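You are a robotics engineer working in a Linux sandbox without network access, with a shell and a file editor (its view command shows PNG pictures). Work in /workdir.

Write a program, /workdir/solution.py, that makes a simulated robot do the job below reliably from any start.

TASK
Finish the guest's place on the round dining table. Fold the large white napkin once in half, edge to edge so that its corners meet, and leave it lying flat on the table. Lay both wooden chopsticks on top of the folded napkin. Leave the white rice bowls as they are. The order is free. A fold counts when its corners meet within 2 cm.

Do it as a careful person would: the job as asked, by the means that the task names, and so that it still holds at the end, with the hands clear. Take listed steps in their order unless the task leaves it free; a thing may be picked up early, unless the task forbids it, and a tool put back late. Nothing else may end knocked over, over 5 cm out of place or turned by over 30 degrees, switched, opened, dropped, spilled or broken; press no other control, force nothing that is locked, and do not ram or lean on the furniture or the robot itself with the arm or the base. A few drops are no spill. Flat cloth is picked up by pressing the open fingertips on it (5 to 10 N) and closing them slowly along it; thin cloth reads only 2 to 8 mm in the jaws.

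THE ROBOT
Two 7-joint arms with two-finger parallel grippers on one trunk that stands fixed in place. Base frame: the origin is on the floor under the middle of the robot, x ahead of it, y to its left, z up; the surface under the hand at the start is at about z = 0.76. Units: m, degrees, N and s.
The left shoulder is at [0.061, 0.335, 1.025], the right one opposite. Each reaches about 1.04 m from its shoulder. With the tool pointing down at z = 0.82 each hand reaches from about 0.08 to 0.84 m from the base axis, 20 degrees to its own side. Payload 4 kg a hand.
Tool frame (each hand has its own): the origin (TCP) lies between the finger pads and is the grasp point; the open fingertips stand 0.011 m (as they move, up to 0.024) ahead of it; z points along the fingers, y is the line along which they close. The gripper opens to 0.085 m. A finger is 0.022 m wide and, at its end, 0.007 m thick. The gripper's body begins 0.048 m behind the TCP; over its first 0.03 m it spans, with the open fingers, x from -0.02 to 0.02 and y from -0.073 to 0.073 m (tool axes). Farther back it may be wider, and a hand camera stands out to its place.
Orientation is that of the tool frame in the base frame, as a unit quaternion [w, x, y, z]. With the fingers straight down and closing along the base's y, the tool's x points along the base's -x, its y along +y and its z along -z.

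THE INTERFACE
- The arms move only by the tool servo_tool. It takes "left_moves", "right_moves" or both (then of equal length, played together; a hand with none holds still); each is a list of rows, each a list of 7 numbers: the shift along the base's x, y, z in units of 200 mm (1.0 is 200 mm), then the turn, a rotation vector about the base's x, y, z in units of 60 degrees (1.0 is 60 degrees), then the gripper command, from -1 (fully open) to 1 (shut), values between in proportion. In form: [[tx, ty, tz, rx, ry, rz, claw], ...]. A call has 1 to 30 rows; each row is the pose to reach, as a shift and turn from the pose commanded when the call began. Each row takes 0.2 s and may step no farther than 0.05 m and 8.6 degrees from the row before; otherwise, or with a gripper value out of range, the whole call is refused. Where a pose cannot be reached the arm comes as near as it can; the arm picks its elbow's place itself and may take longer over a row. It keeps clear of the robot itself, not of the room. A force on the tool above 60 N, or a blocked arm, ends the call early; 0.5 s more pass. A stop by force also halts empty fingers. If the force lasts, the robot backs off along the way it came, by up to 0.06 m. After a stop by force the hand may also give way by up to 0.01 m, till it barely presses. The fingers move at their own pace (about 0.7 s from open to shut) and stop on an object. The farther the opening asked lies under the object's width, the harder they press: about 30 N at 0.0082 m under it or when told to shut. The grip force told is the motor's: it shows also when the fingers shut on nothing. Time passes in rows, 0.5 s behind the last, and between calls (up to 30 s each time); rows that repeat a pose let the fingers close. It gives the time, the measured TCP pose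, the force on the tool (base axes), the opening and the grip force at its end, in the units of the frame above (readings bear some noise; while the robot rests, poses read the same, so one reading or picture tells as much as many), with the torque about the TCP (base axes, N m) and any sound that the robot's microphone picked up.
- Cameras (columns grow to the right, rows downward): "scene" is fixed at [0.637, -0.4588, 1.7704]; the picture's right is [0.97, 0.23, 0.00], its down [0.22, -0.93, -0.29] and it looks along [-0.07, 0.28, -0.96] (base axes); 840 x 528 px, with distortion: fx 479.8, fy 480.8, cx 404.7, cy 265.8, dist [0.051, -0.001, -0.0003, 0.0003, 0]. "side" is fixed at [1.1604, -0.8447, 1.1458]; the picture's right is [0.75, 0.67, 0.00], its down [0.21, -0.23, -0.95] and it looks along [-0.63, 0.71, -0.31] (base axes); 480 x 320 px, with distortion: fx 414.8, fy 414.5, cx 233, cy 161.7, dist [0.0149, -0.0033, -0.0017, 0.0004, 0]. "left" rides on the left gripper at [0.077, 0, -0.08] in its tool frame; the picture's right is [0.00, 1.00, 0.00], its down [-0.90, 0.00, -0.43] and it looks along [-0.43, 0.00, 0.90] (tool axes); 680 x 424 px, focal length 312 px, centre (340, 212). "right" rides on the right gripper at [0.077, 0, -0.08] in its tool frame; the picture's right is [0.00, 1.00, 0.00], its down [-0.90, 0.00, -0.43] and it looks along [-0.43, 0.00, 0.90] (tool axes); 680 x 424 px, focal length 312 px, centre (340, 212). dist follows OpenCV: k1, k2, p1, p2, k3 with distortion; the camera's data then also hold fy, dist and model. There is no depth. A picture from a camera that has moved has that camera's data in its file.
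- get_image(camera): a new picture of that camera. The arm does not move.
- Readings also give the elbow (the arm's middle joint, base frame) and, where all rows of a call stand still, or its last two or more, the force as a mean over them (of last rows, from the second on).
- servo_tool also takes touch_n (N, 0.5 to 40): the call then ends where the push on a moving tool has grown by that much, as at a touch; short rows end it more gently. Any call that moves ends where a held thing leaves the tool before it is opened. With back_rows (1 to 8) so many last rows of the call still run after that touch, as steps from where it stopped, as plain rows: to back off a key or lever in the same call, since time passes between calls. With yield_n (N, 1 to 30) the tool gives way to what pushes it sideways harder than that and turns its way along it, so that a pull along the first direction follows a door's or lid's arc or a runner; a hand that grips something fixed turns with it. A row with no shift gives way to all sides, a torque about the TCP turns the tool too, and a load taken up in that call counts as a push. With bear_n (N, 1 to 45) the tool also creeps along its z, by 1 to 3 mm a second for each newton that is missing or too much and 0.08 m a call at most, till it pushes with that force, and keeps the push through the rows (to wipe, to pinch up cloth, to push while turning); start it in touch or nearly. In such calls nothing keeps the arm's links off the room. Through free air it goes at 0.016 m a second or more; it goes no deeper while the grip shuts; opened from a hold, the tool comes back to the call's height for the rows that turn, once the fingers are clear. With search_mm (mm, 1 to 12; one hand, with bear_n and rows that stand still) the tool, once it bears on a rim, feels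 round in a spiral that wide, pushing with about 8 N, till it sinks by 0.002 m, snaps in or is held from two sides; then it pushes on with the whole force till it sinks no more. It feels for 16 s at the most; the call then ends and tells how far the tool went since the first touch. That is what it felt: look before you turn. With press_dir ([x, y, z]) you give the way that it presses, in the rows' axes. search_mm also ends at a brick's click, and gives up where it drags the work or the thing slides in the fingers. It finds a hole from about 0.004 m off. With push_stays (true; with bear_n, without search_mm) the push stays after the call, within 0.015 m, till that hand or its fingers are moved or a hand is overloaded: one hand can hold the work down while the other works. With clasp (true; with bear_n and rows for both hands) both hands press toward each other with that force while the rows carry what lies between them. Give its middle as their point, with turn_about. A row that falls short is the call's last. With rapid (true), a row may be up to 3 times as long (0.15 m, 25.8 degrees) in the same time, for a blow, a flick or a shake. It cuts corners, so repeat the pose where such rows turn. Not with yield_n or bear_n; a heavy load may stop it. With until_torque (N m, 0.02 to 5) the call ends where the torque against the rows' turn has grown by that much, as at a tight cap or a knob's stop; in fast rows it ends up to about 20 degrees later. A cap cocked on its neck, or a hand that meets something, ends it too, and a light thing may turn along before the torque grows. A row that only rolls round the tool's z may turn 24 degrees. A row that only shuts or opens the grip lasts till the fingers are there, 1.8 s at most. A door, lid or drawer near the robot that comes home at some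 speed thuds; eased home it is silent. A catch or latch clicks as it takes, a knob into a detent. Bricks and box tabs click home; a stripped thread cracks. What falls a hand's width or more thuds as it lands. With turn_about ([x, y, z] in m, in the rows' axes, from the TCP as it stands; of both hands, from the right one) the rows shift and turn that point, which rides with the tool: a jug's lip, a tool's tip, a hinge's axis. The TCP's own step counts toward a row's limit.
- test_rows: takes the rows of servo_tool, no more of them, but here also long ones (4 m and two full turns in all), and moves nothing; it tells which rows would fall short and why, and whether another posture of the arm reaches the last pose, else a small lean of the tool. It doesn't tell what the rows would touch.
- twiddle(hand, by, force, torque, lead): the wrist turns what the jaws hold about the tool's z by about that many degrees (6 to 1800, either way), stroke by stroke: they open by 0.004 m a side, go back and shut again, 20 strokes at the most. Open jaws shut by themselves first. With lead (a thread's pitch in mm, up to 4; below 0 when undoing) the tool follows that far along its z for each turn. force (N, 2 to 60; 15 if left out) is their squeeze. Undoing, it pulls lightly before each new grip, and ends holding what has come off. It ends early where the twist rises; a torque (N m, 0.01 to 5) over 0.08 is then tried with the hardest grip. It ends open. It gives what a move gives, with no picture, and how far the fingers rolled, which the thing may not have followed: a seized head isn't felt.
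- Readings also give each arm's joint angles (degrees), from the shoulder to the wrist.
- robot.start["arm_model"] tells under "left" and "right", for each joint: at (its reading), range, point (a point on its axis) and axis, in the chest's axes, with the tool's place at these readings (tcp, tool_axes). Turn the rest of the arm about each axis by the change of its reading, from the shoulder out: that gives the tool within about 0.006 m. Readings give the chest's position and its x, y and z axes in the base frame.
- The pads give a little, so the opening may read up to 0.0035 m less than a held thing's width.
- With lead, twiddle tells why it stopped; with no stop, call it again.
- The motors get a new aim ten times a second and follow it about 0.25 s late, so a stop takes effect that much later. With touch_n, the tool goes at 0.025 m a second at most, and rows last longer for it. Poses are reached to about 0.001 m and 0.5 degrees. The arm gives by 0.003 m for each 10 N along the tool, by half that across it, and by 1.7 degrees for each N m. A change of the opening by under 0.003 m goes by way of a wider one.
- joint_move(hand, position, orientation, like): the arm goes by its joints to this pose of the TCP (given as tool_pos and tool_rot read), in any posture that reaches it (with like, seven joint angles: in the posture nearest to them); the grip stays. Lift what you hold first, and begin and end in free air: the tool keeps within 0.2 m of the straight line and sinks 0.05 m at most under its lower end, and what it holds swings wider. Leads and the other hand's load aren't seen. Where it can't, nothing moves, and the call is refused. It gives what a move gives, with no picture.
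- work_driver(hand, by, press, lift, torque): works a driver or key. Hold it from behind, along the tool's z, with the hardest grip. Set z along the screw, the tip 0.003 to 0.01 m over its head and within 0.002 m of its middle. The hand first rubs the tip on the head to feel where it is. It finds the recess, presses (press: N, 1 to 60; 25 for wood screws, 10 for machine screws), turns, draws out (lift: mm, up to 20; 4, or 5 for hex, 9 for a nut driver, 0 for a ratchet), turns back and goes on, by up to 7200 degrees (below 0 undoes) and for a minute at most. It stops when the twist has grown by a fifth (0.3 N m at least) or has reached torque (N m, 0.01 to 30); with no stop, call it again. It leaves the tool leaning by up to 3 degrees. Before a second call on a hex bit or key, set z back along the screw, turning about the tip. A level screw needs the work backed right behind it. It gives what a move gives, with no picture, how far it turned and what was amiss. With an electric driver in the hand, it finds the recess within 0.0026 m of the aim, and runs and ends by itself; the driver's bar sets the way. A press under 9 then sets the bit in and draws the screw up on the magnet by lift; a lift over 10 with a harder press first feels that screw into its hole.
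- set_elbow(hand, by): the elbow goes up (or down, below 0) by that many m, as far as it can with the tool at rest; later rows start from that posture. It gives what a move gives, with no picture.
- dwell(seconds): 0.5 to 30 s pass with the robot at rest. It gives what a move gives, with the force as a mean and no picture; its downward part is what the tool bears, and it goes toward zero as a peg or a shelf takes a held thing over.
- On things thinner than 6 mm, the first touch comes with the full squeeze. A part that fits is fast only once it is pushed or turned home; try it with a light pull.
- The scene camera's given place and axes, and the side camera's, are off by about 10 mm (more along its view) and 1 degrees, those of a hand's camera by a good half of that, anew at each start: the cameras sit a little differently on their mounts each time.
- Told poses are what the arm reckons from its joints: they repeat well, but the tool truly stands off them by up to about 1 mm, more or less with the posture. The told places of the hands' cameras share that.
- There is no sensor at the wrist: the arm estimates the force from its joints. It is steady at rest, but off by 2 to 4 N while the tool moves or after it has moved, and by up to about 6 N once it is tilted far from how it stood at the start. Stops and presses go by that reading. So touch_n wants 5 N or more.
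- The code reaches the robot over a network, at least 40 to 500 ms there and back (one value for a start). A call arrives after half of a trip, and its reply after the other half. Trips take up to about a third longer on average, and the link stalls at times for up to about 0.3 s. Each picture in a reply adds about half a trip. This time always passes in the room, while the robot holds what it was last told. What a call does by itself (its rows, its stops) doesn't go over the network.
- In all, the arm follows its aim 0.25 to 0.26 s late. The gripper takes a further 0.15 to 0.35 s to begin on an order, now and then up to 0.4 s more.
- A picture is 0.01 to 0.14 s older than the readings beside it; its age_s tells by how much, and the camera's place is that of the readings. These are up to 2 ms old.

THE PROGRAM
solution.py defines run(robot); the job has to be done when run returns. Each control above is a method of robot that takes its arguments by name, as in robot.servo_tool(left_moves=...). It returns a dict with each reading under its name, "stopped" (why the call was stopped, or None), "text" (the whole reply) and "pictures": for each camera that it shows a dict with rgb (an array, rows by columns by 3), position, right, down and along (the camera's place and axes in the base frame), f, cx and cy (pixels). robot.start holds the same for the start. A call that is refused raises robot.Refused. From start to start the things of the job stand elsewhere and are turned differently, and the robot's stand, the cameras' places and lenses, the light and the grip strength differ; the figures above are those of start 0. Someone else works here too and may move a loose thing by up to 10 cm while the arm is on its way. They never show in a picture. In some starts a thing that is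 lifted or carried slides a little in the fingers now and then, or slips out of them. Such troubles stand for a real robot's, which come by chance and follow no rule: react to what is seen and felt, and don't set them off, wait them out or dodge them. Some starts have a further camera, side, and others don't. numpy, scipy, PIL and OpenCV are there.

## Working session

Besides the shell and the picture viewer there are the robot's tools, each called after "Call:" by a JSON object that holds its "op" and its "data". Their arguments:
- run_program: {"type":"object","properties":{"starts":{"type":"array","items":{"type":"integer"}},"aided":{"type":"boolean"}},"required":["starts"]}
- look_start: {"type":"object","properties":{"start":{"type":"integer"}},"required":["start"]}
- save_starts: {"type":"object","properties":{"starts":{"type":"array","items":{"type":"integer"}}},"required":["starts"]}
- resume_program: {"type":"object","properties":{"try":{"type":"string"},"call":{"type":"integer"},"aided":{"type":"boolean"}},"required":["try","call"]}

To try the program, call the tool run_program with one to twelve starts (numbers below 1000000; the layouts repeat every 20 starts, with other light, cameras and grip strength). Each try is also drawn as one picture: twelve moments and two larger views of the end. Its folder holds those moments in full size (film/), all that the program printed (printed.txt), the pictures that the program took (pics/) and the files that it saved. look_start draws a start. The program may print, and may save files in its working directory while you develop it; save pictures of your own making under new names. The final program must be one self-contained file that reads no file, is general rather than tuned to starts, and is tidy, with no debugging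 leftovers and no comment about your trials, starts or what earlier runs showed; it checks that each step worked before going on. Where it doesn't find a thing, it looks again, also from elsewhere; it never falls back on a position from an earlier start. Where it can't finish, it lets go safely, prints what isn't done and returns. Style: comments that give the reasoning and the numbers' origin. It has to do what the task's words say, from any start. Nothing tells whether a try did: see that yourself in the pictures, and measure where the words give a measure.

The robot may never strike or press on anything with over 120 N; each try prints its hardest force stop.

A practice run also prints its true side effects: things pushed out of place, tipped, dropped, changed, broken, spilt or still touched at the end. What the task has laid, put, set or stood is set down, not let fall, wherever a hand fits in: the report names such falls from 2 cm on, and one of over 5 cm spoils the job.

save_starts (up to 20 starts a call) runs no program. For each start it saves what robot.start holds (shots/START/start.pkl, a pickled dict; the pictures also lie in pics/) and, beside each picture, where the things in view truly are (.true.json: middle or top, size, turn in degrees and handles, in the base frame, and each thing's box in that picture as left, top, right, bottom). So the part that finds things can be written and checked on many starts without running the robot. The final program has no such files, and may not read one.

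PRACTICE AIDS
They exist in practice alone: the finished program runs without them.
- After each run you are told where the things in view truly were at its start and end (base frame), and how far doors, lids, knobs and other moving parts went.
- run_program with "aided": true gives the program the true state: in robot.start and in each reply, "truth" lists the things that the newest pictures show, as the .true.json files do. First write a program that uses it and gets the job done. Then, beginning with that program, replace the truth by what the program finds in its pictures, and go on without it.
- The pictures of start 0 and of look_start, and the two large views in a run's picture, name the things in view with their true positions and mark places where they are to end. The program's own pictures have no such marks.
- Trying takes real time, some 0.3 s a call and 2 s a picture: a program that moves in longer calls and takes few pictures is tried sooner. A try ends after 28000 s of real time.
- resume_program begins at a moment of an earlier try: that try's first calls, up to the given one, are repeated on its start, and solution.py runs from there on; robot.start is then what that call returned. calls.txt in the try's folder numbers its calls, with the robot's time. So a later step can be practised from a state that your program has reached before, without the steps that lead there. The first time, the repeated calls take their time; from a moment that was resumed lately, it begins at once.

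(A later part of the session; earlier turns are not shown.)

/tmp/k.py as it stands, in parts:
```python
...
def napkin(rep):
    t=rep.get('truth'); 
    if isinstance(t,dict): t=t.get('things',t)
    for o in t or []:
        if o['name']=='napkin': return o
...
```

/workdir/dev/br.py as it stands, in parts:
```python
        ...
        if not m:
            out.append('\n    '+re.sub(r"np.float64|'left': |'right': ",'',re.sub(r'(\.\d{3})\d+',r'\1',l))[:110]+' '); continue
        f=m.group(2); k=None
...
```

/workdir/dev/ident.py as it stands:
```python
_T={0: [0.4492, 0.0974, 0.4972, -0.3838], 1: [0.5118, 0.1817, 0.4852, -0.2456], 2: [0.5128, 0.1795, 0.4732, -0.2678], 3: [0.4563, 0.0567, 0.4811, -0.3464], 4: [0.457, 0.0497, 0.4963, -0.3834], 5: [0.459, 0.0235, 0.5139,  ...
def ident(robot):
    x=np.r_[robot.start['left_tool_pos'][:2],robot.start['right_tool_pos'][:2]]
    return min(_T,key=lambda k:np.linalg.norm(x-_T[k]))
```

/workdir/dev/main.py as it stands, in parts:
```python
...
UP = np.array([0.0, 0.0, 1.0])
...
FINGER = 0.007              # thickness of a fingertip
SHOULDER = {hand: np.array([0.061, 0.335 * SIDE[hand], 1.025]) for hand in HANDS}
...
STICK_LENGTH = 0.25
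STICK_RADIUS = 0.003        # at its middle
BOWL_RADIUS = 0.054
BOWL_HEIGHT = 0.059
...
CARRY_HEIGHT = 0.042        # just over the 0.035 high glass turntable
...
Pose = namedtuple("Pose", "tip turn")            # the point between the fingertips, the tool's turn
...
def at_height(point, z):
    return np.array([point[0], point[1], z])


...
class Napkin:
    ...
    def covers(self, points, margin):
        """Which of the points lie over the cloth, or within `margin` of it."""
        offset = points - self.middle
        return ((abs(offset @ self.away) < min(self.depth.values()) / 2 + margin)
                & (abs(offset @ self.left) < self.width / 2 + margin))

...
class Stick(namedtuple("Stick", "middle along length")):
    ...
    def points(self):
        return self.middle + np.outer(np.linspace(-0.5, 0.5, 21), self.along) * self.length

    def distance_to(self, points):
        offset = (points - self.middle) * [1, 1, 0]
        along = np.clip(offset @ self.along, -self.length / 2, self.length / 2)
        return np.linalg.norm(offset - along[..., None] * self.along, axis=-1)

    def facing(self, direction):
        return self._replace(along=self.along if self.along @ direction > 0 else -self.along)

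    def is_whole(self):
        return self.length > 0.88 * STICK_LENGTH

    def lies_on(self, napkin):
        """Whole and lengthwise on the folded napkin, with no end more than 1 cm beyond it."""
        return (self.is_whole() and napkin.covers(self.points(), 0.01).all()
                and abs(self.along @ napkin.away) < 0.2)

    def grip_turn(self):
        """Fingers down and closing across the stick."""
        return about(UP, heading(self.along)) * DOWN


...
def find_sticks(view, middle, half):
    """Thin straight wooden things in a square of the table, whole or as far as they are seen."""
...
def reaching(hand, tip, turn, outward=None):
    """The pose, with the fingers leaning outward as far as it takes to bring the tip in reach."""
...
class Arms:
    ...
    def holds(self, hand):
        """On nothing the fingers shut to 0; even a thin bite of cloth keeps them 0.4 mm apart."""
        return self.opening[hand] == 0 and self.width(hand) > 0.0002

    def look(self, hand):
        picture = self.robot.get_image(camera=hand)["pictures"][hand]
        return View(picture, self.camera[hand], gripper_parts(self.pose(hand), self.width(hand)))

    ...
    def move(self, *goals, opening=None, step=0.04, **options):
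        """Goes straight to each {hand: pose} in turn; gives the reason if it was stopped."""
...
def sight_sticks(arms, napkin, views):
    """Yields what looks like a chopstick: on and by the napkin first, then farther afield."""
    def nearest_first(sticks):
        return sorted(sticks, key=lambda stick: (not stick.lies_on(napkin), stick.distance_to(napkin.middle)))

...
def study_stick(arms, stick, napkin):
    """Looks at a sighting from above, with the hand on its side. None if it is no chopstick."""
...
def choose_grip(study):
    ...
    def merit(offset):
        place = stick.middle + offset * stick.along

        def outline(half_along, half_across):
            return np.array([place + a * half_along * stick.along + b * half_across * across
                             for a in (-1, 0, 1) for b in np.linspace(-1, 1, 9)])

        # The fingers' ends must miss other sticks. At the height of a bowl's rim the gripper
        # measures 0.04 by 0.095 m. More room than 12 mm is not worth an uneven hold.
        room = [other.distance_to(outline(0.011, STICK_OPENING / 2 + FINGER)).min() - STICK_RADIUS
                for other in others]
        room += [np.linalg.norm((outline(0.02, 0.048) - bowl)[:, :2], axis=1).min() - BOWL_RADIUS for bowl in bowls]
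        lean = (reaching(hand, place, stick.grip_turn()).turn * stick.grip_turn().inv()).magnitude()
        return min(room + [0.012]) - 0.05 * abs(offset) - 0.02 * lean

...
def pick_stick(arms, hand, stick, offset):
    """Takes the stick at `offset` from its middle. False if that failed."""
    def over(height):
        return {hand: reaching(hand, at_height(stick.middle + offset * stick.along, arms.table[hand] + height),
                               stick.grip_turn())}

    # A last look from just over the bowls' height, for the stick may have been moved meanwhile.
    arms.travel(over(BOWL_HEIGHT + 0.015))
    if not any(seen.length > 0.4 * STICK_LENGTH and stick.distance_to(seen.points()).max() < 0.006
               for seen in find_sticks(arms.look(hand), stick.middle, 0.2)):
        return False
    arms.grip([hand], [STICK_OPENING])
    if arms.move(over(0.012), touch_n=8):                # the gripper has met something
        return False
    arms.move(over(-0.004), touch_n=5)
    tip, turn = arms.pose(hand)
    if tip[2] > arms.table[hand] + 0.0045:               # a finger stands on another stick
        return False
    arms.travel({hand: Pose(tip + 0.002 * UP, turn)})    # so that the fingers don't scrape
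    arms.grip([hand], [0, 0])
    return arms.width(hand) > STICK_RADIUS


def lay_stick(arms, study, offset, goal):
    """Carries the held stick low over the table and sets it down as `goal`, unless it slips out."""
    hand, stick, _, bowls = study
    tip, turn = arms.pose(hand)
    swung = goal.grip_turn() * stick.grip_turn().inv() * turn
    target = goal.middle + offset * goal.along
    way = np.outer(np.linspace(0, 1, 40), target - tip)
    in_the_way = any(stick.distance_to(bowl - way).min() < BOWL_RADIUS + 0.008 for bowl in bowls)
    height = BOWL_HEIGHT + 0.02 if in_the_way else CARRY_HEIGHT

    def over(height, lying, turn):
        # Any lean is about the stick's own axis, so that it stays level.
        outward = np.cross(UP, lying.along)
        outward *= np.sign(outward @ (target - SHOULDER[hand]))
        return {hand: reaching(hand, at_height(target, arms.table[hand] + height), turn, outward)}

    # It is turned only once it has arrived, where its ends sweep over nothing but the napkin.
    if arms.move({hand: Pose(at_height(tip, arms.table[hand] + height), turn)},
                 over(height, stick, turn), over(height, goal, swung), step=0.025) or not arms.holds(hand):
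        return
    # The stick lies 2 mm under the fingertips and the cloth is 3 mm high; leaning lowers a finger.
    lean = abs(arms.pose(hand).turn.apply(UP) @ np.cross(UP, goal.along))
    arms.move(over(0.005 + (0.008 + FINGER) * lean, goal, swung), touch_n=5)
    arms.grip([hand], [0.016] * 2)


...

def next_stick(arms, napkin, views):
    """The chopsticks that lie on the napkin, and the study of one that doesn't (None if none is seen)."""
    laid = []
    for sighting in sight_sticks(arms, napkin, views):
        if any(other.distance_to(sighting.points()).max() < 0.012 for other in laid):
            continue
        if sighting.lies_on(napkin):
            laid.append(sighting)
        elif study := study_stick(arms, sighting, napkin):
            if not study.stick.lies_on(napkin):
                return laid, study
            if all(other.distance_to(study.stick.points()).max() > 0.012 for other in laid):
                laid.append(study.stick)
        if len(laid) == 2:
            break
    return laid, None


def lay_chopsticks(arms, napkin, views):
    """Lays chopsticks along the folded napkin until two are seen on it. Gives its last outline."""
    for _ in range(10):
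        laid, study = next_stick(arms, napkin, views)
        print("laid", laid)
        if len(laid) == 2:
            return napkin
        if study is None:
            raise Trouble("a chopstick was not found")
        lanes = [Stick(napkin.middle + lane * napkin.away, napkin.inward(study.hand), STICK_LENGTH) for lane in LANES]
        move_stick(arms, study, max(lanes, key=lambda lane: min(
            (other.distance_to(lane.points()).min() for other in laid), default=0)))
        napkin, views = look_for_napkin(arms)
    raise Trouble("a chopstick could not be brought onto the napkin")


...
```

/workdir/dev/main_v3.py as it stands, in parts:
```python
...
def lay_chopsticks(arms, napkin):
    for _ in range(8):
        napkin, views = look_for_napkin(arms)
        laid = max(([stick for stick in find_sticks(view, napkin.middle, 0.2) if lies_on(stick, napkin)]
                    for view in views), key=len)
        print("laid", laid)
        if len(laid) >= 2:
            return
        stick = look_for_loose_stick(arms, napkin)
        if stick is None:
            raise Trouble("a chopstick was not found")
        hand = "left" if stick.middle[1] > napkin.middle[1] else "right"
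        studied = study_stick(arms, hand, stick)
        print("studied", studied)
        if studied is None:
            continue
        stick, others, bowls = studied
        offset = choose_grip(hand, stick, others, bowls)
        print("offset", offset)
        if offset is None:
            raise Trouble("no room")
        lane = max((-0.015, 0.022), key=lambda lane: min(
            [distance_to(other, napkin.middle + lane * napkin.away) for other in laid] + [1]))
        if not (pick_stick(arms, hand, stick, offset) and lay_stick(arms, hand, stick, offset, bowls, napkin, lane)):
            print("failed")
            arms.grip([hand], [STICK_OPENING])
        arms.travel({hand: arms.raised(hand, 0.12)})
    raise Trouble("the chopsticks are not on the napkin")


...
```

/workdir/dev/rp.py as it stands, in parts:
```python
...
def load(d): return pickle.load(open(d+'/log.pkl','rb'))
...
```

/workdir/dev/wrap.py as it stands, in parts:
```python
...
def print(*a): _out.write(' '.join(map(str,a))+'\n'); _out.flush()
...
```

```bash
cd /workdir/dev; sh='s/np.float64//g; s/array//g; s/Stick(middle=//g; s/, *0.763 *\]/]/g; s/along=//g; s/length=//g; s/, *-\?0\. *\]/]/g; s/\(\.[0-9][0-9][0-9]\)[0-9]*/\1/g; s/  */ /g'
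for n in 2 4; do echo == $n; grep -A14 -m1 -n "^laid \[S" ../runs/016_start$n/out.txt | tail -0; awk '/^laid/{c++} c>=3 && c<=4' ../runs/016_start$n/out.txt | sed "$sh" | cut -c1-200 | head -22; tail -1 ../runs/016_start$n/out.txt; done; echo == 6;  awk '/^laid/{c++} c>=2' ../runs/016_start6/out.txt | sed "$sh" | cut -c1-260; for n in 0 1 3 5 7 8 10 11 12; do tail -1 ../runs/016_start$n/out.txt; done | sort | uniq -c
```

```text
== 2
laid [([0.649, 0.020]), ([ 0.145, 0.989]), (0.248))]
move Study(hand='right', stick=([0.679, 0.023]), ([-0.880, 0.474]), (0.259)), others=[([0.648 , 0.022]), ([0.154, 0.988 ]), (0.250))], bowls=[]) 0.0
 76 travel/move t 154 r [677.7, 23.6, 857.1] Fz 1 w 85.1 g 0
 77 pick_stick/look right
 78 travel/move t 155 l [474.1, 299.1, 1083.4] Fz 2 w 85.1 g 0 r [677.2, 23.1, 884.2] Fz -1 w 85.1 g 0
 79 travel/move t 158 l [543.8, 149.3, 1112.4] Fz 0 w 85.1 g 0 r [542.4, -150.3, 1112.3] Fz 0 w 84.7 g 0
 80 look_for_napkin/look left
 81 look_for_napkin/look right
 82 travel/move t 161 l [473.5, 300.3, 1084.0] Fz 0 w 85.1 g 0 r [722.7, -7.8, 1023.4] Fz 0 w 85.1 g 0
 83 study_stick/look right
laid [([0.648, 0.020]), ([0.145, 0.989]), (0.248))]
move Study(hand='right', stick=([0.679, 0.023]), ([-0.880, 0.474]), (0.259)), others=[([0.647, 0.022]), ([ 0.155, 0.987]), (0.250))], bowls=[]) 0.0
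 84 travel/move t 164 r [677.6, 22.1, 857.9] Fz 1 w 85.1 g 0
 85 pick_stick/look right
 86 travel/move t 165 l [473.9, 299.6, 1083.6] Fz 0 w 85.1 g 0 r [677.3, 21.6, 883.0] Fz -0 w 84.7 g 0
 87 travel/move t 168 l [543.5, 152.1, 1113.7] Fz 0 w 85.1 g 0 r [544.0, -149.2, 1113.8] Fz 0 w 84.7 g 0
 88 look_for_napkin/look left
 89 look_for_napkin/look right
 90 travel/move t 172 l [473.3, 299.2, 1083.4] Fz 0 w 85.1 g 0 r [722.0, -8.1, 1022.0] Fz -0 w 84.7 g 0
 91 study_stick/look right
138 travel/move                       t 238 l [543.7, 151.1, 1113.3] Fz 1 w 85.1 g 0 r [543.6, -149.8, 1113.8] Fz 1 w 84.7 g 0
== 4
laid [([ 0.700, -0.026]), ([0.145 , 0.989]), (0.248))]
move Study(hand='right', stick=([ 0.745, -0.020]), ([-0.389, 0.921]), (0.260)), others=[([ 0.699, -0.027 ]), ([0.149, 0.988]), (0.250))], bowls=[]) 0.0
 82 travel/move t 131 r [740.5, -21.5, 857.7] Fz -0 w 85.3 g 0
 83 pick_stick/look right
 84 travel/move t 132 l [474.6, 299.8, 1083.2] Fz -0 w 85.3 g 0 r [740.7, -22.5, 883.1] Fz -0 w 85.3 g 0
 85 travel/move t 134 l [544.4, 150.0, 1113.2] Fz 1 w 85.3 g 0 r [542.9, -150.7, 1113.8] Fz -1 w 85.3 g 0
 86 look_for_napkin/look left
 87 look_for_napkin/look right
 88 travel/move t 137 l [473.0, 299.5, 1083.5] Fz 0 w 85.3 g 0 r [688.0, -101.5, 1023.4] Fz -1 w 85.3 g 0
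 89 study_stick/look right
 90 travel/move t 140 l [473.8, 300.5, 1082.2] Fz -1 w 85.3 g 0 r [759.6, -75.8, 1022.3] Fz 0 w 85.3 g 0
 91 study_stick/look right
laid [([ 0.700, -0.026 ]), ([ 0.144, 0.989]), (0.249))]
move Study(hand='right', stick=([ 0.745, -0.020]), ([-0.388, 0.921]), (0.260)), others=[([ 0.699, -0.027]), ([ 0.148, 0.988]), (0.250))], bowls=[]) 0.0
 92 travel/move t 141 r [741.3, -21.7, 858.0] Fz 0 w 85.3 g 0
 93 pick_stick/look right
 94 travel/move t 142 l [473.8, 300.4, 1082.2] Fz 0 w 85.3 g 0 r [741.0, -22.5, 883.0] Fz -1 w 85.3 g 0
 95 travel/move t 145 l [543.7, 150.2, 1114.2] Fz -1 w 85.3 g 0 r [542.8, -149.7, 1112.4] Fz -0 w 85.3 g 0
 96 look_for_napkin/look left
 97 look_for_napkin/look right
 98 travel/move t 147 l [473.9, 300.2, 1082.7] Fz 2 w 85.3 g 0 r [760.8, -76.1, 1023.4] Fz -1 w 85.3 g 0
 99 study_stick/look right
148 travel/move                       t 199 l [543.4, 149.5, 1113.1] Fz 0 w 85.3 g 0 r [543.7, -149.5, 1112.9] Fz -2 w 85.3 g 0
== 6
laid []
move Study(hand='right', stick=([0.692, 0.020]), ([-0.269 , 0.963]), (0.253)), others=[], bowls=[]) 0.0
 59 travel/move t 113 r [689.6, 19.7, 857.2] Fz -0 w 85.3 g 0
 60 pick_stick/look right
 61 pick_stick/grip t 116 r [689.8, 19.5, 857.7] Fz 0 w 24.5 g 0
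 62 pick_stick/move t 119 r [690.6, 19.0, 795.3] Fz 1 w 24.5 g 0
 63 pick_stick/move t 120 r [691.7, 19.8, 787.0] Fz -0 w 24.5 g 1 STOP stopped in row 1 (right hand): the force on the tool changed by as muc
 64 travel/move t 121 r [690.2, 19.4, 787.9] Fz -1 w 24.5 g 0
 65 pick_stick/grip t 123 r [690.3, 19.4, 788.2] Fz -1 w 7.1 g 39
 66 lay_stick/move t 125 r [688.0, 22.8, 825.8] Fz 0 w 7.1 g 38
 67 lay_stick/move t 127 r [688.1, 22.5, 790.7] Fz -0 w 7.1 g 39
 68 lay_stick/grip t 130 r [688.3, 23.4, 789.7] Fz 0 w 16.0 g 0
 69 travel/move t 131 l [473.6, 299.8, 1083.7] Fz -1 w 85.3 g 0 r [687.2, 21.7, 885.0] Fz 0 w 16.0 g 0
 70 travel/move t 134 l [544.0, 150.3, 1113.0] Fz -0 w 85.3 g 0 r [543.9, -148.4, 1111.7] Fz 0 w 85.3 g 0
 71 look_for_napkin/look left
 72 look_for_napkin/look right
laid [([0.692, 0.029]), ([-0.155, -0.987]), (0.229)), ([0.690, 0.022]), ([0.154, 0.988]), (0.249))]
Done: the napkin is folded and both chopsticks lie on it.
      9 Done: the napkin is folded and both chopsticks lie on it.
```

```bash
cd /workdir/dev; cat > trk.py <<'E'
import sys,pickle,numpy as np
u=np.array([.989,-.148,0]); v=np.array([.148,.989,0])
for a in sys.argv[1:]:
    st,log=pickle.load(open('../runs/'+a+'/log.pkl','rb')); prev=None; print(a)
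    for i,(name,kw,r,fn) in enumerate(log):
        n=[o for o in r.get('truth') or [] if o['name']=='napkin']
        if not n or 'own_corners' not in n[0] or i<28: continue
        c=np.array(n[0]['own_corners'])*1000
        g=np.round([(c[1]-c[0])@u,-(c[1]-c[0])@v,(c[1]-c[0])[2],(c[2]-c[3])@u,(c[2]-c[3])@v,(c[2]-c[3])[2]]).astype(int)
        if prev is None or abs(g-prev).max()>=2: print('  ',i+1,'/'.join(fn[-3:]),g,n[0]['top_z']); prev=g
E
python3 trk.py 016_start5 016_start10 016_start4; grep gap ../runs/016_start5/out.txt | cut -c1-50
```

```text
016_start5
   29 carry_over/carried/move [-19   5  17 -18  -2   6] 0.784
   30 fold_napkin/carry_over/grip [ -5   0  15 -10  -5   7] 0.776
   31 fold_napkin/carry_over/move [ -4  -1  10 -10  -5   7] 0.772
   32 fold_napkin/carry_over/move [ 4 -1  2  1 -6  6] 0.772
   33 carry_over/travel/move [ 4 -1  2 -2 -6  8] 0.772
   35 fold_napkin/carry_over/move [ 7  0  0  4 -6  4] 0.772
   36 carry_over/travel/move [ 7  0  0  0 -7  7] 0.772
   51 lay/lay_stick/move [ 7  1  0 -2 -7  7] 0.772
   66 lay/lay_stick/move [  8   7   0 -13 -13   7] 0.775
016_start10
   29 lay/lay_stick/grip [-280    0    2 -282    0    0] 0.763
   66 fold_napkin/pinch_corners/grip [-270    4    4 -272    0   -1] 0.767
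   67 fold_napkin/pinch_corners/move [-272    5   11 -272    1    5] 0.773
   68 carry_over/carried/move [-166   -7  118 -155    8  115] 0.883
   71 carry_over/carried/move [-119    4  114 -120    0  108] 0.876
   72 carry_over/carried/move [-73   3  88 -76   1  82] 0.851
   73 carry_over/carried/move [-37   3  44 -37   0  38] 0.806
   74 carry_over/carried/move [-18   5  12 -20  -1   5] 0.775
   75 fold_napkin/carry_over/grip [ -4   2  10 -15  -3   6] 0.773
   77 fold_napkin/carry_over/move [-2  1  7 -6 -4  8] 0.773
   80 fold_napkin/carry_over/move [ 0  1  5 -4 -5  7] 0.773
   114 lay/lay_stick/move [ 0  1  5 -6 -5  7] 0.773
016_start4
   29 carry_over/carried/move [-19   2  18 -17   0   6] 0.786
   30 fold_napkin/carry_over/grip [  5  -2   0 -14   3  18] 0.779
   31 fold_napkin/carry_over/move [ 5 -2  0 -3  2 14] 0.775
   32 fold_napkin/carry_over/move [ 5 -3  0 12  1  7] 0.772
   33 carry_over/travel/move [ 5 -3  0  6  0 11] 0.772
   35 fold_napkin/carry_over/move [ 7 -6  0 12  1  7] 0.772
   36 carry_over/travel/move [ 6 -5  0 11  1  9] 0.772
gap True 0.0034938670871830224 {'left': np.float64
```

```bash
cd /workdir/dev; python3 - <<'E'
s=open('main.py').read()
a=s.index('def next_stick'); b=s.index('def lay_chopsticks')
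s=s[:a]+'''def next_stick(arms, napkin, views):
    """The chopsticks that lie on the napkin, and the study of one that doesn't (or None)."""
    def on_napkin(sticks):
        return [stick for stick in sticks if stick.lies_on(napkin)]

    # They are counted within one picture, so that none counts twice.
    laid = max((on_napkin(find_sticks(view, napkin.middle, 0.25)) for view in views), key=len)
    sightings = sight_sticks(arms, napkin, views)
    while len(laid) < 2 and (sighting := next(sightings, None)):
        if any(other.in_line_with(sighting) for other in laid):
            continue
        study = study_stick(arms, sighting, napkin)
        if study and not study.stick.lies_on(napkin):
            return laid, study
        if study:
            laid = max(laid, on_napkin([study.stick, *study.others]), key=len)
    return laid, None


'''+s[b:]
s=s.replace('''        if len(laid) == 2:
            return napkin''','''        if len(laid) >= 2:
            return napkin''')
s=s.replace('''    def facing(self''','''    def in_line_with(self, other):
        """Whether the other lies on this one's line, to within a stick's thickness."""
        return abs((other.points() - self.middle) @ np.cross(UP, self.along)).max() < 2 * STICK_RADIUS

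    def facing(self''')
s=s.replace('''with no end more than 1 cm beyond it."""
        return (self.is_whole() and napkin.covers(self.points(), 0.01).all()''','''with no end more than 15 mm beyond it."""
        return (self.is_whole() and napkin.covers(self.points(), 0.015).all()''')
s=s.replace('''    def over(height):
        return {hand: reaching(hand, at_height(stick.middle + offset * stick.along, arms.table[hand] + height),
                               stick.grip_turn())}
''','''    place = stick.middle + offset * stick.along

    def over(height):
        return {hand: reaching(hand, at_height(place, arms.table[hand] + height), stick.grip_turn())}
''')
s=s.replace('''    if not any(seen.length > 0.4 * STICK_LENGTH and stick.distance_to(seen.points()).max() < 0.006
               for seen in find_sticks(arms.look(hand), stick.middle, 0.2)):''','''    if not any(stick.in_line_with(seen) and seen.distance_to(place) < 0.02
               for seen in find_sticks(arms.look(hand), stick.middle, 0.2)):''')
s=s.replace('''        return sorted(sticks, key=lambda stick: (not stick.lies_on(napkin), stick.distance_to(napkin.middle)))''','''        return sorted(sticks, key=lambda stick: stick.distance_to(napkin.middle))''')
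a=s.index('    way = np.outer('); b=s.index('    # The stick lies 2 mm under')
s=s[:a]+'''
    def over(point, height, lying, turn):
        # Any lean is about the stick's own axis, so that it stays level.
        outward = np.cross(UP, lying.along)
        outward *= np.sign(outward @ (point - SHOULDER[hand]))
        return {hand: reaching(hand, at_height(point, arms.table[hand] + height), turn, outward)}

    # It goes high only until it has passed any bowl, and is turned only once it has arrived.
    blocked = [point for point in np.linspace(tip, target, 40)
               if any(stick.distance_to(bowl + tip - point) < BOWL_RADIUS + 0.008 for bowl in bowls)]
    height = BOWL_HEIGHT + 0.02 if blocked else CARRY_HEIGHT
    way = [{hand: Pose(at_height(tip, arms.table[hand] + height), turn)},
           *(over(point, height, stick, turn) for point in blocked[-1:]),
           over(target, CARRY_HEIGHT, stick, turn), over(target, CARRY_HEIGHT, goal, swung)]
    if arms.move(*way, step=0.025) or not arms.holds(hand):
        return
'''+s[b:]
s=s.replace("arms.move(over(0.005 + (0.008 + FINGER) * lean, goal, swung), touch_n=5)","arms.move(over(target, 0.005 + (0.008 + FINGER) * lean, goal, swung), touch_n=5)")
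open('main.py','w').write(s)
E
sed -i "s/^VAR=.*/VAR={2:('drop',1,0.6),4:('drop',1,0.85),5:('slide',0,0.06),6:('skew',0,25),9:('none',9,0),17:('none',9,0),13:('drop',1,0.7),14:('drop',0,0.7),15:('skew',1,40),16:('slide',0,-0.04),18:('drop',0,0.1),19:('drop',1,0.95),/; s/^8:('stray.*/}/" x4.py; sed -n 2,3p x4.py
cat main.py wrap.py ident.py x4.py > ../solution.py
```

```text
VAR={2:('drop',1,0.6),4:('drop',1,0.85),5:('slide',0,0.06),6:('skew',0,25),9:('none',9,0),17:('none',9,0),13:('drop',1,0.7),14:('drop',0,0.7),15:('skew',1,40),16:('slide',0,-0.04),18:('drop',0,0.1),19:('drop',1,0.95),
}
```

Call:
{"op": "run_program", "data": {"starts": [2,4,5,6,9,13,14,15,16,17,18,19], "aided": true}}

```text
start 2: the program ran to its end; ended at 176 s after 90 calls; force stops 0; side effects: none; picture: runs/017_start2/film.png
truly, at the start (base frame, m): napkin middle [0.645, 0.026, 0.76], its own corners [[0.808, 0.14, 0.761], [0.531, 0.181, 0.763], [0.486, -0.088, 0.761], [0.765, -0.13, 0.761]], 96% lying open; dining table top [0.67, -0.05, 0.76], turned 180.0 degrees; chopstick middle [0.574, -0.255, 0.763], turned 176.0 degrees; chopstick middle [0.557, -0.208, 0.763], turned -171.0 degrees; rice bowl middle [0.743, -0.43, 0.789], turned 180.0 degrees
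truly, at the end (base frame, m): napkin middle [0.655, 0.016, 0.762], its own corners [[0.749, 0.139, 0.761], [0.747, 0.141, 0.765], [0.695, -0.131, 0.768], [0.701, -0.128, 0.761]], 49% lying open; dining table top [0.67, -0.05, 0.76], turned 180.0 degrees; chopstick middle [0.678, 0.007, 0.765], turned 82.0 degrees; chopstick middle [0.648, 0.02, 0.765], turned 81.0 degrees

start 4: the program ran to its end; ended at 144 s after 90 calls; force stops 0; side effects: none; picture: runs/017_start4/film.png
truly, at the start (base frame, m): napkin middle [0.695, -0.024, 0.76], its own corners [[0.858, 0.09, 0.761], [0.581, 0.131, 0.763], [0.536, -0.138, 0.761], [0.815, -0.18, 0.761]], 96% lying open; dining table top [0.72, -0.1, 0.76], turned 180.0 degrees; chopstick middle [0.55, -0.254, 0.763], turned 165.0 degrees; chopstick middle [0.665, -0.382, 0.763], turned -7.0 degrees; rice bowl middle [0.606, -0.48, 0.789], turned 180.0 degrees
truly, at the end (base frame, m): napkin middle [0.705, -0.026, 0.762], its own corners [[0.793, 0.097, 0.761], [0.797, 0.102, 0.761], [0.751, -0.172, 0.77], [0.748, -0.169, 0.761]], 51% lying open; dining table top [0.72, -0.1, 0.76], turned 180.0 degrees; chopstick middle [0.696, -0.026, 0.765], turned 81.0 degrees; chopstick middle [0.727, -0.036, 0.765], turned -100.0 degrees

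start 5: the program ran to its end; ended at 169 s after 91 calls; force stops 0; side effects: none; picture: runs/017_start5/film.png
truly, at the start (base frame, m): napkin middle [0.645, -0.024, 0.76], its own corners [[0.808, 0.09, 0.761], [0.531, 0.131, 0.763], [0.486, -0.138, 0.761], [0.765, -0.18, 0.761]], 96% lying open; dining table top [0.67, -0.1, 0.76], turned -180.0 degrees; chopstick middle [0.534, -0.44, 0.763], turned 175.0 degrees; chopstick middle [0.679, -0.285, 0.763], turned 10.0 degrees; rice bowl middle [0.59, -0.539, 0.789], turned -180.0 degrees
truly, at the end (base frame, m): napkin middle [0.655, -0.032, 0.762], its own corners [[0.746, 0.093, 0.761], [0.75, 0.091, 0.761], [0.696, -0.179, 0.769], [0.7, -0.175, 0.761]], 50% lying open; dining table top [0.67, -0.1, 0.76], turned -180.0 degrees; chopstick middle [0.677, -0.04, 0.765], turned 79.0 degrees; chopstick middle [0.641, -0.032, 0.765], turned -100.0 degrees

start 6: the program ran to its end; ended at 168 s after 91 calls; force stops 0; side effects: chopstick was let fall 2 cm into its place; picture: runs/017_start6/film.png
truly, at the start (base frame, m): napkin middle [0.695, 0.026, 0.76], its own corners [[0.858, 0.14, 0.761], [0.581, 0.181, 0.763], [0.536, -0.088, 0.761], [0.815, -0.13, 0.761]], 96% lying open; dining table top [0.72, -0.05, 0.76], turned 180.0 degrees; chopstick middle [0.573, -0.229, 0.763], turned 9.0 degrees; chopstick middle [0.725, -0.306, 0.763], turned -166.0 degrees; rice bowl middle [0.64, -0.576, 0.789], turned 180.0 degrees
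truly, at the end (base frame, m): napkin middle [0.702, 0.014, 0.762], its own corners [[0.798, 0.136, 0.761], [0.799, 0.134, 0.766], [0.736, -0.133, 0.769], [0.744, -0.13, 0.761]], 49% lying open; dining table top [0.72, -0.05, 0.76], turned 180.0 degrees; chopstick middle [0.688, 0.015, 0.765], turned -102.0 degrees; chopstick middle [0.726, 0.009, 0.765], turned 80.0 degrees

start 9: the program ran to its end; ended at 140 s after 76 calls; force stops 0; side effects: none; picture: runs/017_start9/film.png
truly, at the start (base frame, m): napkin middle [0.645, -0.024, 0.76], its own corners [[0.808, 0.09, 0.761], [0.531, 0.131, 0.763], [0.486, -0.138, 0.761], [0.765, -0.18, 0.761]], 96% lying open; dining table top [0.67, -0.1, 0.76], turned -180.0 degrees; chopstick middle [0.68, -0.562, 0.763], turned 87.0 degrees; chopstick middle [0.656, -0.273, 0.763], turned -14.0 degrees; rice bowl middle [0.59, -0.597, 0.789], turned -180.0 degrees
truly, at the end (base frame, m): napkin middle [0.656, -0.035, 0.762], its own corners [[0.75, 0.087, 0.761], [0.754, 0.086, 0.764], [0.695, -0.184, 0.768], [0.697, -0.179, 0.761]], 50% lying open; dining table top [0.67, -0.1, 0.76], turned -180.0 degrees; chopstick middle [0.677, -0.043, 0.765], turned 78.0 degrees; chopstick middle [0.639, -0.044, 0.765], turned -102.0 degrees

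start 13: the program ran to its end; ended at 172 s after 92 calls; force stops 0; side effects: none; picture: runs/017_start13/film.png
truly, at the start (base frame, m): napkin middle [0.645, 0.026, 0.76], its own corners [[0.808, 0.14, 0.761], [0.531, 0.181, 0.763], [0.486, -0.088, 0.761], [0.765, -0.13, 0.761]], 96% lying open; dining table top [0.67, -0.05, 0.76], turned 180.0 degrees; chopstick middle [0.526, -0.398, 0.763], turned 171.0 degrees; chopstick middle [0.532, -0.245, 0.763], turned -2.0 degrees; rice bowl middle [0.59, -0.598, 0.789], turned 180.0 degrees
truly, at the end (base frame, m): napkin middle [0.655, 0.02, 0.762], its own corners [[0.746, 0.144, 0.761], [0.75, 0.145, 0.761], [0.7, -0.126, 0.768], [0.698, -0.123, 0.761]], 50% lying open; dining table top [0.67, -0.05, 0.76], turned 180.0 degrees; chopstick middle [0.678, 0.012, 0.765], turned 80.0 degrees; chopstick middle [0.652, 0.021, 0.765], turned -100.0 degrees

start 14: the program ran to its end; ended at 150 s after 90 calls; force stops 0; side effects: none; picture: runs/017_start14/film.png
truly, at the start (base frame, m): napkin middle [0.645, 0.026, 0.76], its own corners [[0.808, 0.14, 0.761], [0.531, 0.181, 0.763], [0.486, -0.088, 0.761], [0.765, -0.13, 0.761]], 96% lying open; dining table top [0.67, -0.05, 0.76], turned 180.0 degrees; chopstick middle [0.638, -0.34, 0.763], turned 176.0 degrees; chopstick middle [0.537, -0.235, 0.763], turned 174.0 degrees; rice bowl middle [0.644, -0.43, 0.789], turned 180.0 degrees
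truly, at the end (base frame, m): napkin middle [0.655, 0.016, 0.762], its own corners [[0.748, 0.139, 0.761], [0.75, 0.14, 0.766], [0.699, -0.13, 0.768], [0.698, -0.128, 0.761]], 50% lying open; dining table top [0.67, -0.05, 0.76], turned 180.0 degrees; chopstick middle [0.679, 0.011, 0.765], turned 80.0 degrees; chopstick middle [0.641, 0.017, 0.765], turned 80.0 degrees

start 15: the program ran to its end; ended at 175 s after 103 calls; force stops 0; side effects: none; picture: runs/017_start15/film.png
truly, at the start (base frame, m): napkin middle [0.695, 0.026, 0.76], its own corners [[0.858, 0.14, 0.761], [0.581, 0.181, 0.763], [0.536, -0.088, 0.761], [0.815, -0.13, 0.761]], 96% lying open; dining table top [0.72, -0.05, 0.76], turned 180.0 degrees; chopstick middle [0.603, -0.39, 0.763], turned 5.0 degrees; chopstick middle [0.673, -0.269, 0.763], turned -170.0 degrees; rice bowl middle [0.64, -0.537, 0.789], turned 180.0 degrees
truly, at the end (base frame, m): napkin middle [0.704, 0.024, 0.762], its own corners [[0.792, 0.148, 0.761], [0.792, 0.153, 0.761], [0.754, -0.12, 0.769], [0.75, -0.12, 0.761]], 50% lying open; dining table top [0.72, -0.05, 0.76], turned 180.0 degrees; chopstick middle [0.728, 0.014, 0.765], turned -97.0 degrees; chopstick middle [0.692, 0.024, 0.765], turned 83.0 degrees

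start 16: the program ran to its end; ended at 162 s after 91 calls; force stops 0; side effects: none; picture: runs/017_start16/film.png
truly, at the start (base frame, m): napkin middle [0.645, 0.026, 0.76], its own corners [[0.808, 0.14, 0.761], [0.531, 0.181, 0.763], [0.486, -0.088, 0.761], [0.765, -0.13, 0.761]], 96% lying open; dining table top [0.67, -0.05, 0.76], turned 180.0 degrees; chopstick middle [0.551, -0.373, 0.763], turned -172.0 degrees; chopstick middle [0.57, -0.233, 0.763], turned -21.0 degrees; rice bowl middle [0.59, -0.513, 0.789], turned 180.0 degrees
truly, at the end (base frame, m): napkin middle [0.657, 0.014, 0.762], its own corners [[0.749, 0.137, 0.761], [0.755, 0.135, 0.764], [0.698, -0.135, 0.768], [0.698, -0.129, 0.761]], 50% lying open; dining table top [0.67, -0.05, 0.76], turned 180.0 degrees; chopstick middle [0.68, 0.007, 0.765], turned 78.0 degrees; chopstick middle [0.643, 0.014, 0.765], turned -102.0 degrees

start 17: the program ran to its end; ended at 129 s after 78 calls; force stops 0; side effects: none; picture: runs/017_start17/film.png
truly, at the start (base frame, m): napkin middle [0.645, -0.024, 0.76], its own corners [[0.808, 0.09, 0.761], [0.531, 0.131, 0.763], [0.486, -0.138, 0.761], [0.765, -0.18, 0.761]], 96% lying open; dining table top [0.67, -0.1, 0.76], turned 180.0 degrees; chopstick middle [0.474, -0.412, 0.763], turned 91.0 degrees; chopstick middle [0.708, -0.494, 0.763], turned -85.0 degrees; rice bowl middle [0.59, -0.607, 0.789], turned 180.0 degrees
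truly, at the end (base frame, m): napkin middle [0.656, -0.035, 0.762], its own corners [[0.75, 0.088, 0.761], [0.75, 0.087, 0.766], [0.697, -0.181, 0.769], [0.699, -0.179, 0.761]], 49% lying open; dining table top [0.67, -0.1, 0.76], turned 180.0 degrees; chopstick middle [0.679, -0.042, 0.765], turned 79.0 degrees; chopstick middle [0.643, -0.033, 0.765], turned -101.0 degrees

start 18: the program ran to its end; ended at 149 s after 88 calls; force stops 0; side effects: none; picture: runs/017_start18/film.png
truly, at the start (base frame, m): napkin middle [0.645, 0.026, 0.76], its own corners [[0.808, 0.14, 0.761], [0.531, 0.181, 0.763], [0.486, -0.088, 0.761], [0.765, -0.13, 0.761]], 96% lying open; dining table top [0.67, -0.05, 0.76], turned 180.0 degrees; chopstick middle [0.587, -0.247, 0.763], turned 165.0 degrees; chopstick middle [0.578, -0.19, 0.763], turned 180.0 degrees; rice bowl middle [0.638, -0.43, 0.789], turned 180.0 degrees
truly, at the end (base frame, m): napkin middle [0.656, 0.015, 0.762], its own corners [[0.75, 0.137, 0.761], [0.753, 0.138, 0.766], [0.696, -0.134, 0.768], [0.698, -0.129, 0.761]], 50% lying open; dining table top [0.67, -0.05, 0.76], turned 180.0 degrees; chopstick middle [0.675, -0.006, 0.765], turned 78.0 degrees; chopstick middle [0.641, 0.015, 0.765], turned 78.0 degrees; rice bowl middle [0.638, -0.43, 0.789], turned 180.0 degrees

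start 19: the program ran to its end; ended at 134 s after 74 calls; force stops 0; side effects: chopstick was let fall 4 cm into its place; picture: runs/017_start19/film.png
truly, at the start (base frame, m): napkin middle [0.645, 0.026, 0.76], its own corners [[0.808, 0.14, 0.761], [0.531, 0.181, 0.763], [0.486, -0.088, 0.761], [0.765, -0.13, 0.761]], 96% lying open; dining table top [0.67, -0.05, 0.76], turned 180.0 degrees; chopstick middle [0.493, -0.395, 0.763], turned -78.0 degrees; chopstick middle [0.57, -0.193, 0.763], turned -16.0 degrees; rice bowl middle [0.652, -0.43, 0.789], turned 180.0 degrees
truly, at the end (base frame, m): napkin middle [0.657, 0.014, 0.762], its own corners [[0.751, 0.137, 0.761], [0.751, 0.137, 0.768], [0.697, -0.133, 0.768], [0.699, -0.13, 0.761]], 49% lying open; dining table top [0.67, -0.05, 0.76], turned 180.0 degrees; chopstick middle [0.68, 0.009, 0.765], turned -96.0 degrees; chopstick middle [0.643, 0.016, 0.765], turned -101.0 degrees; rice bowl middle [0.652, -0.43, 0.789], turned 180.0 degrees
```

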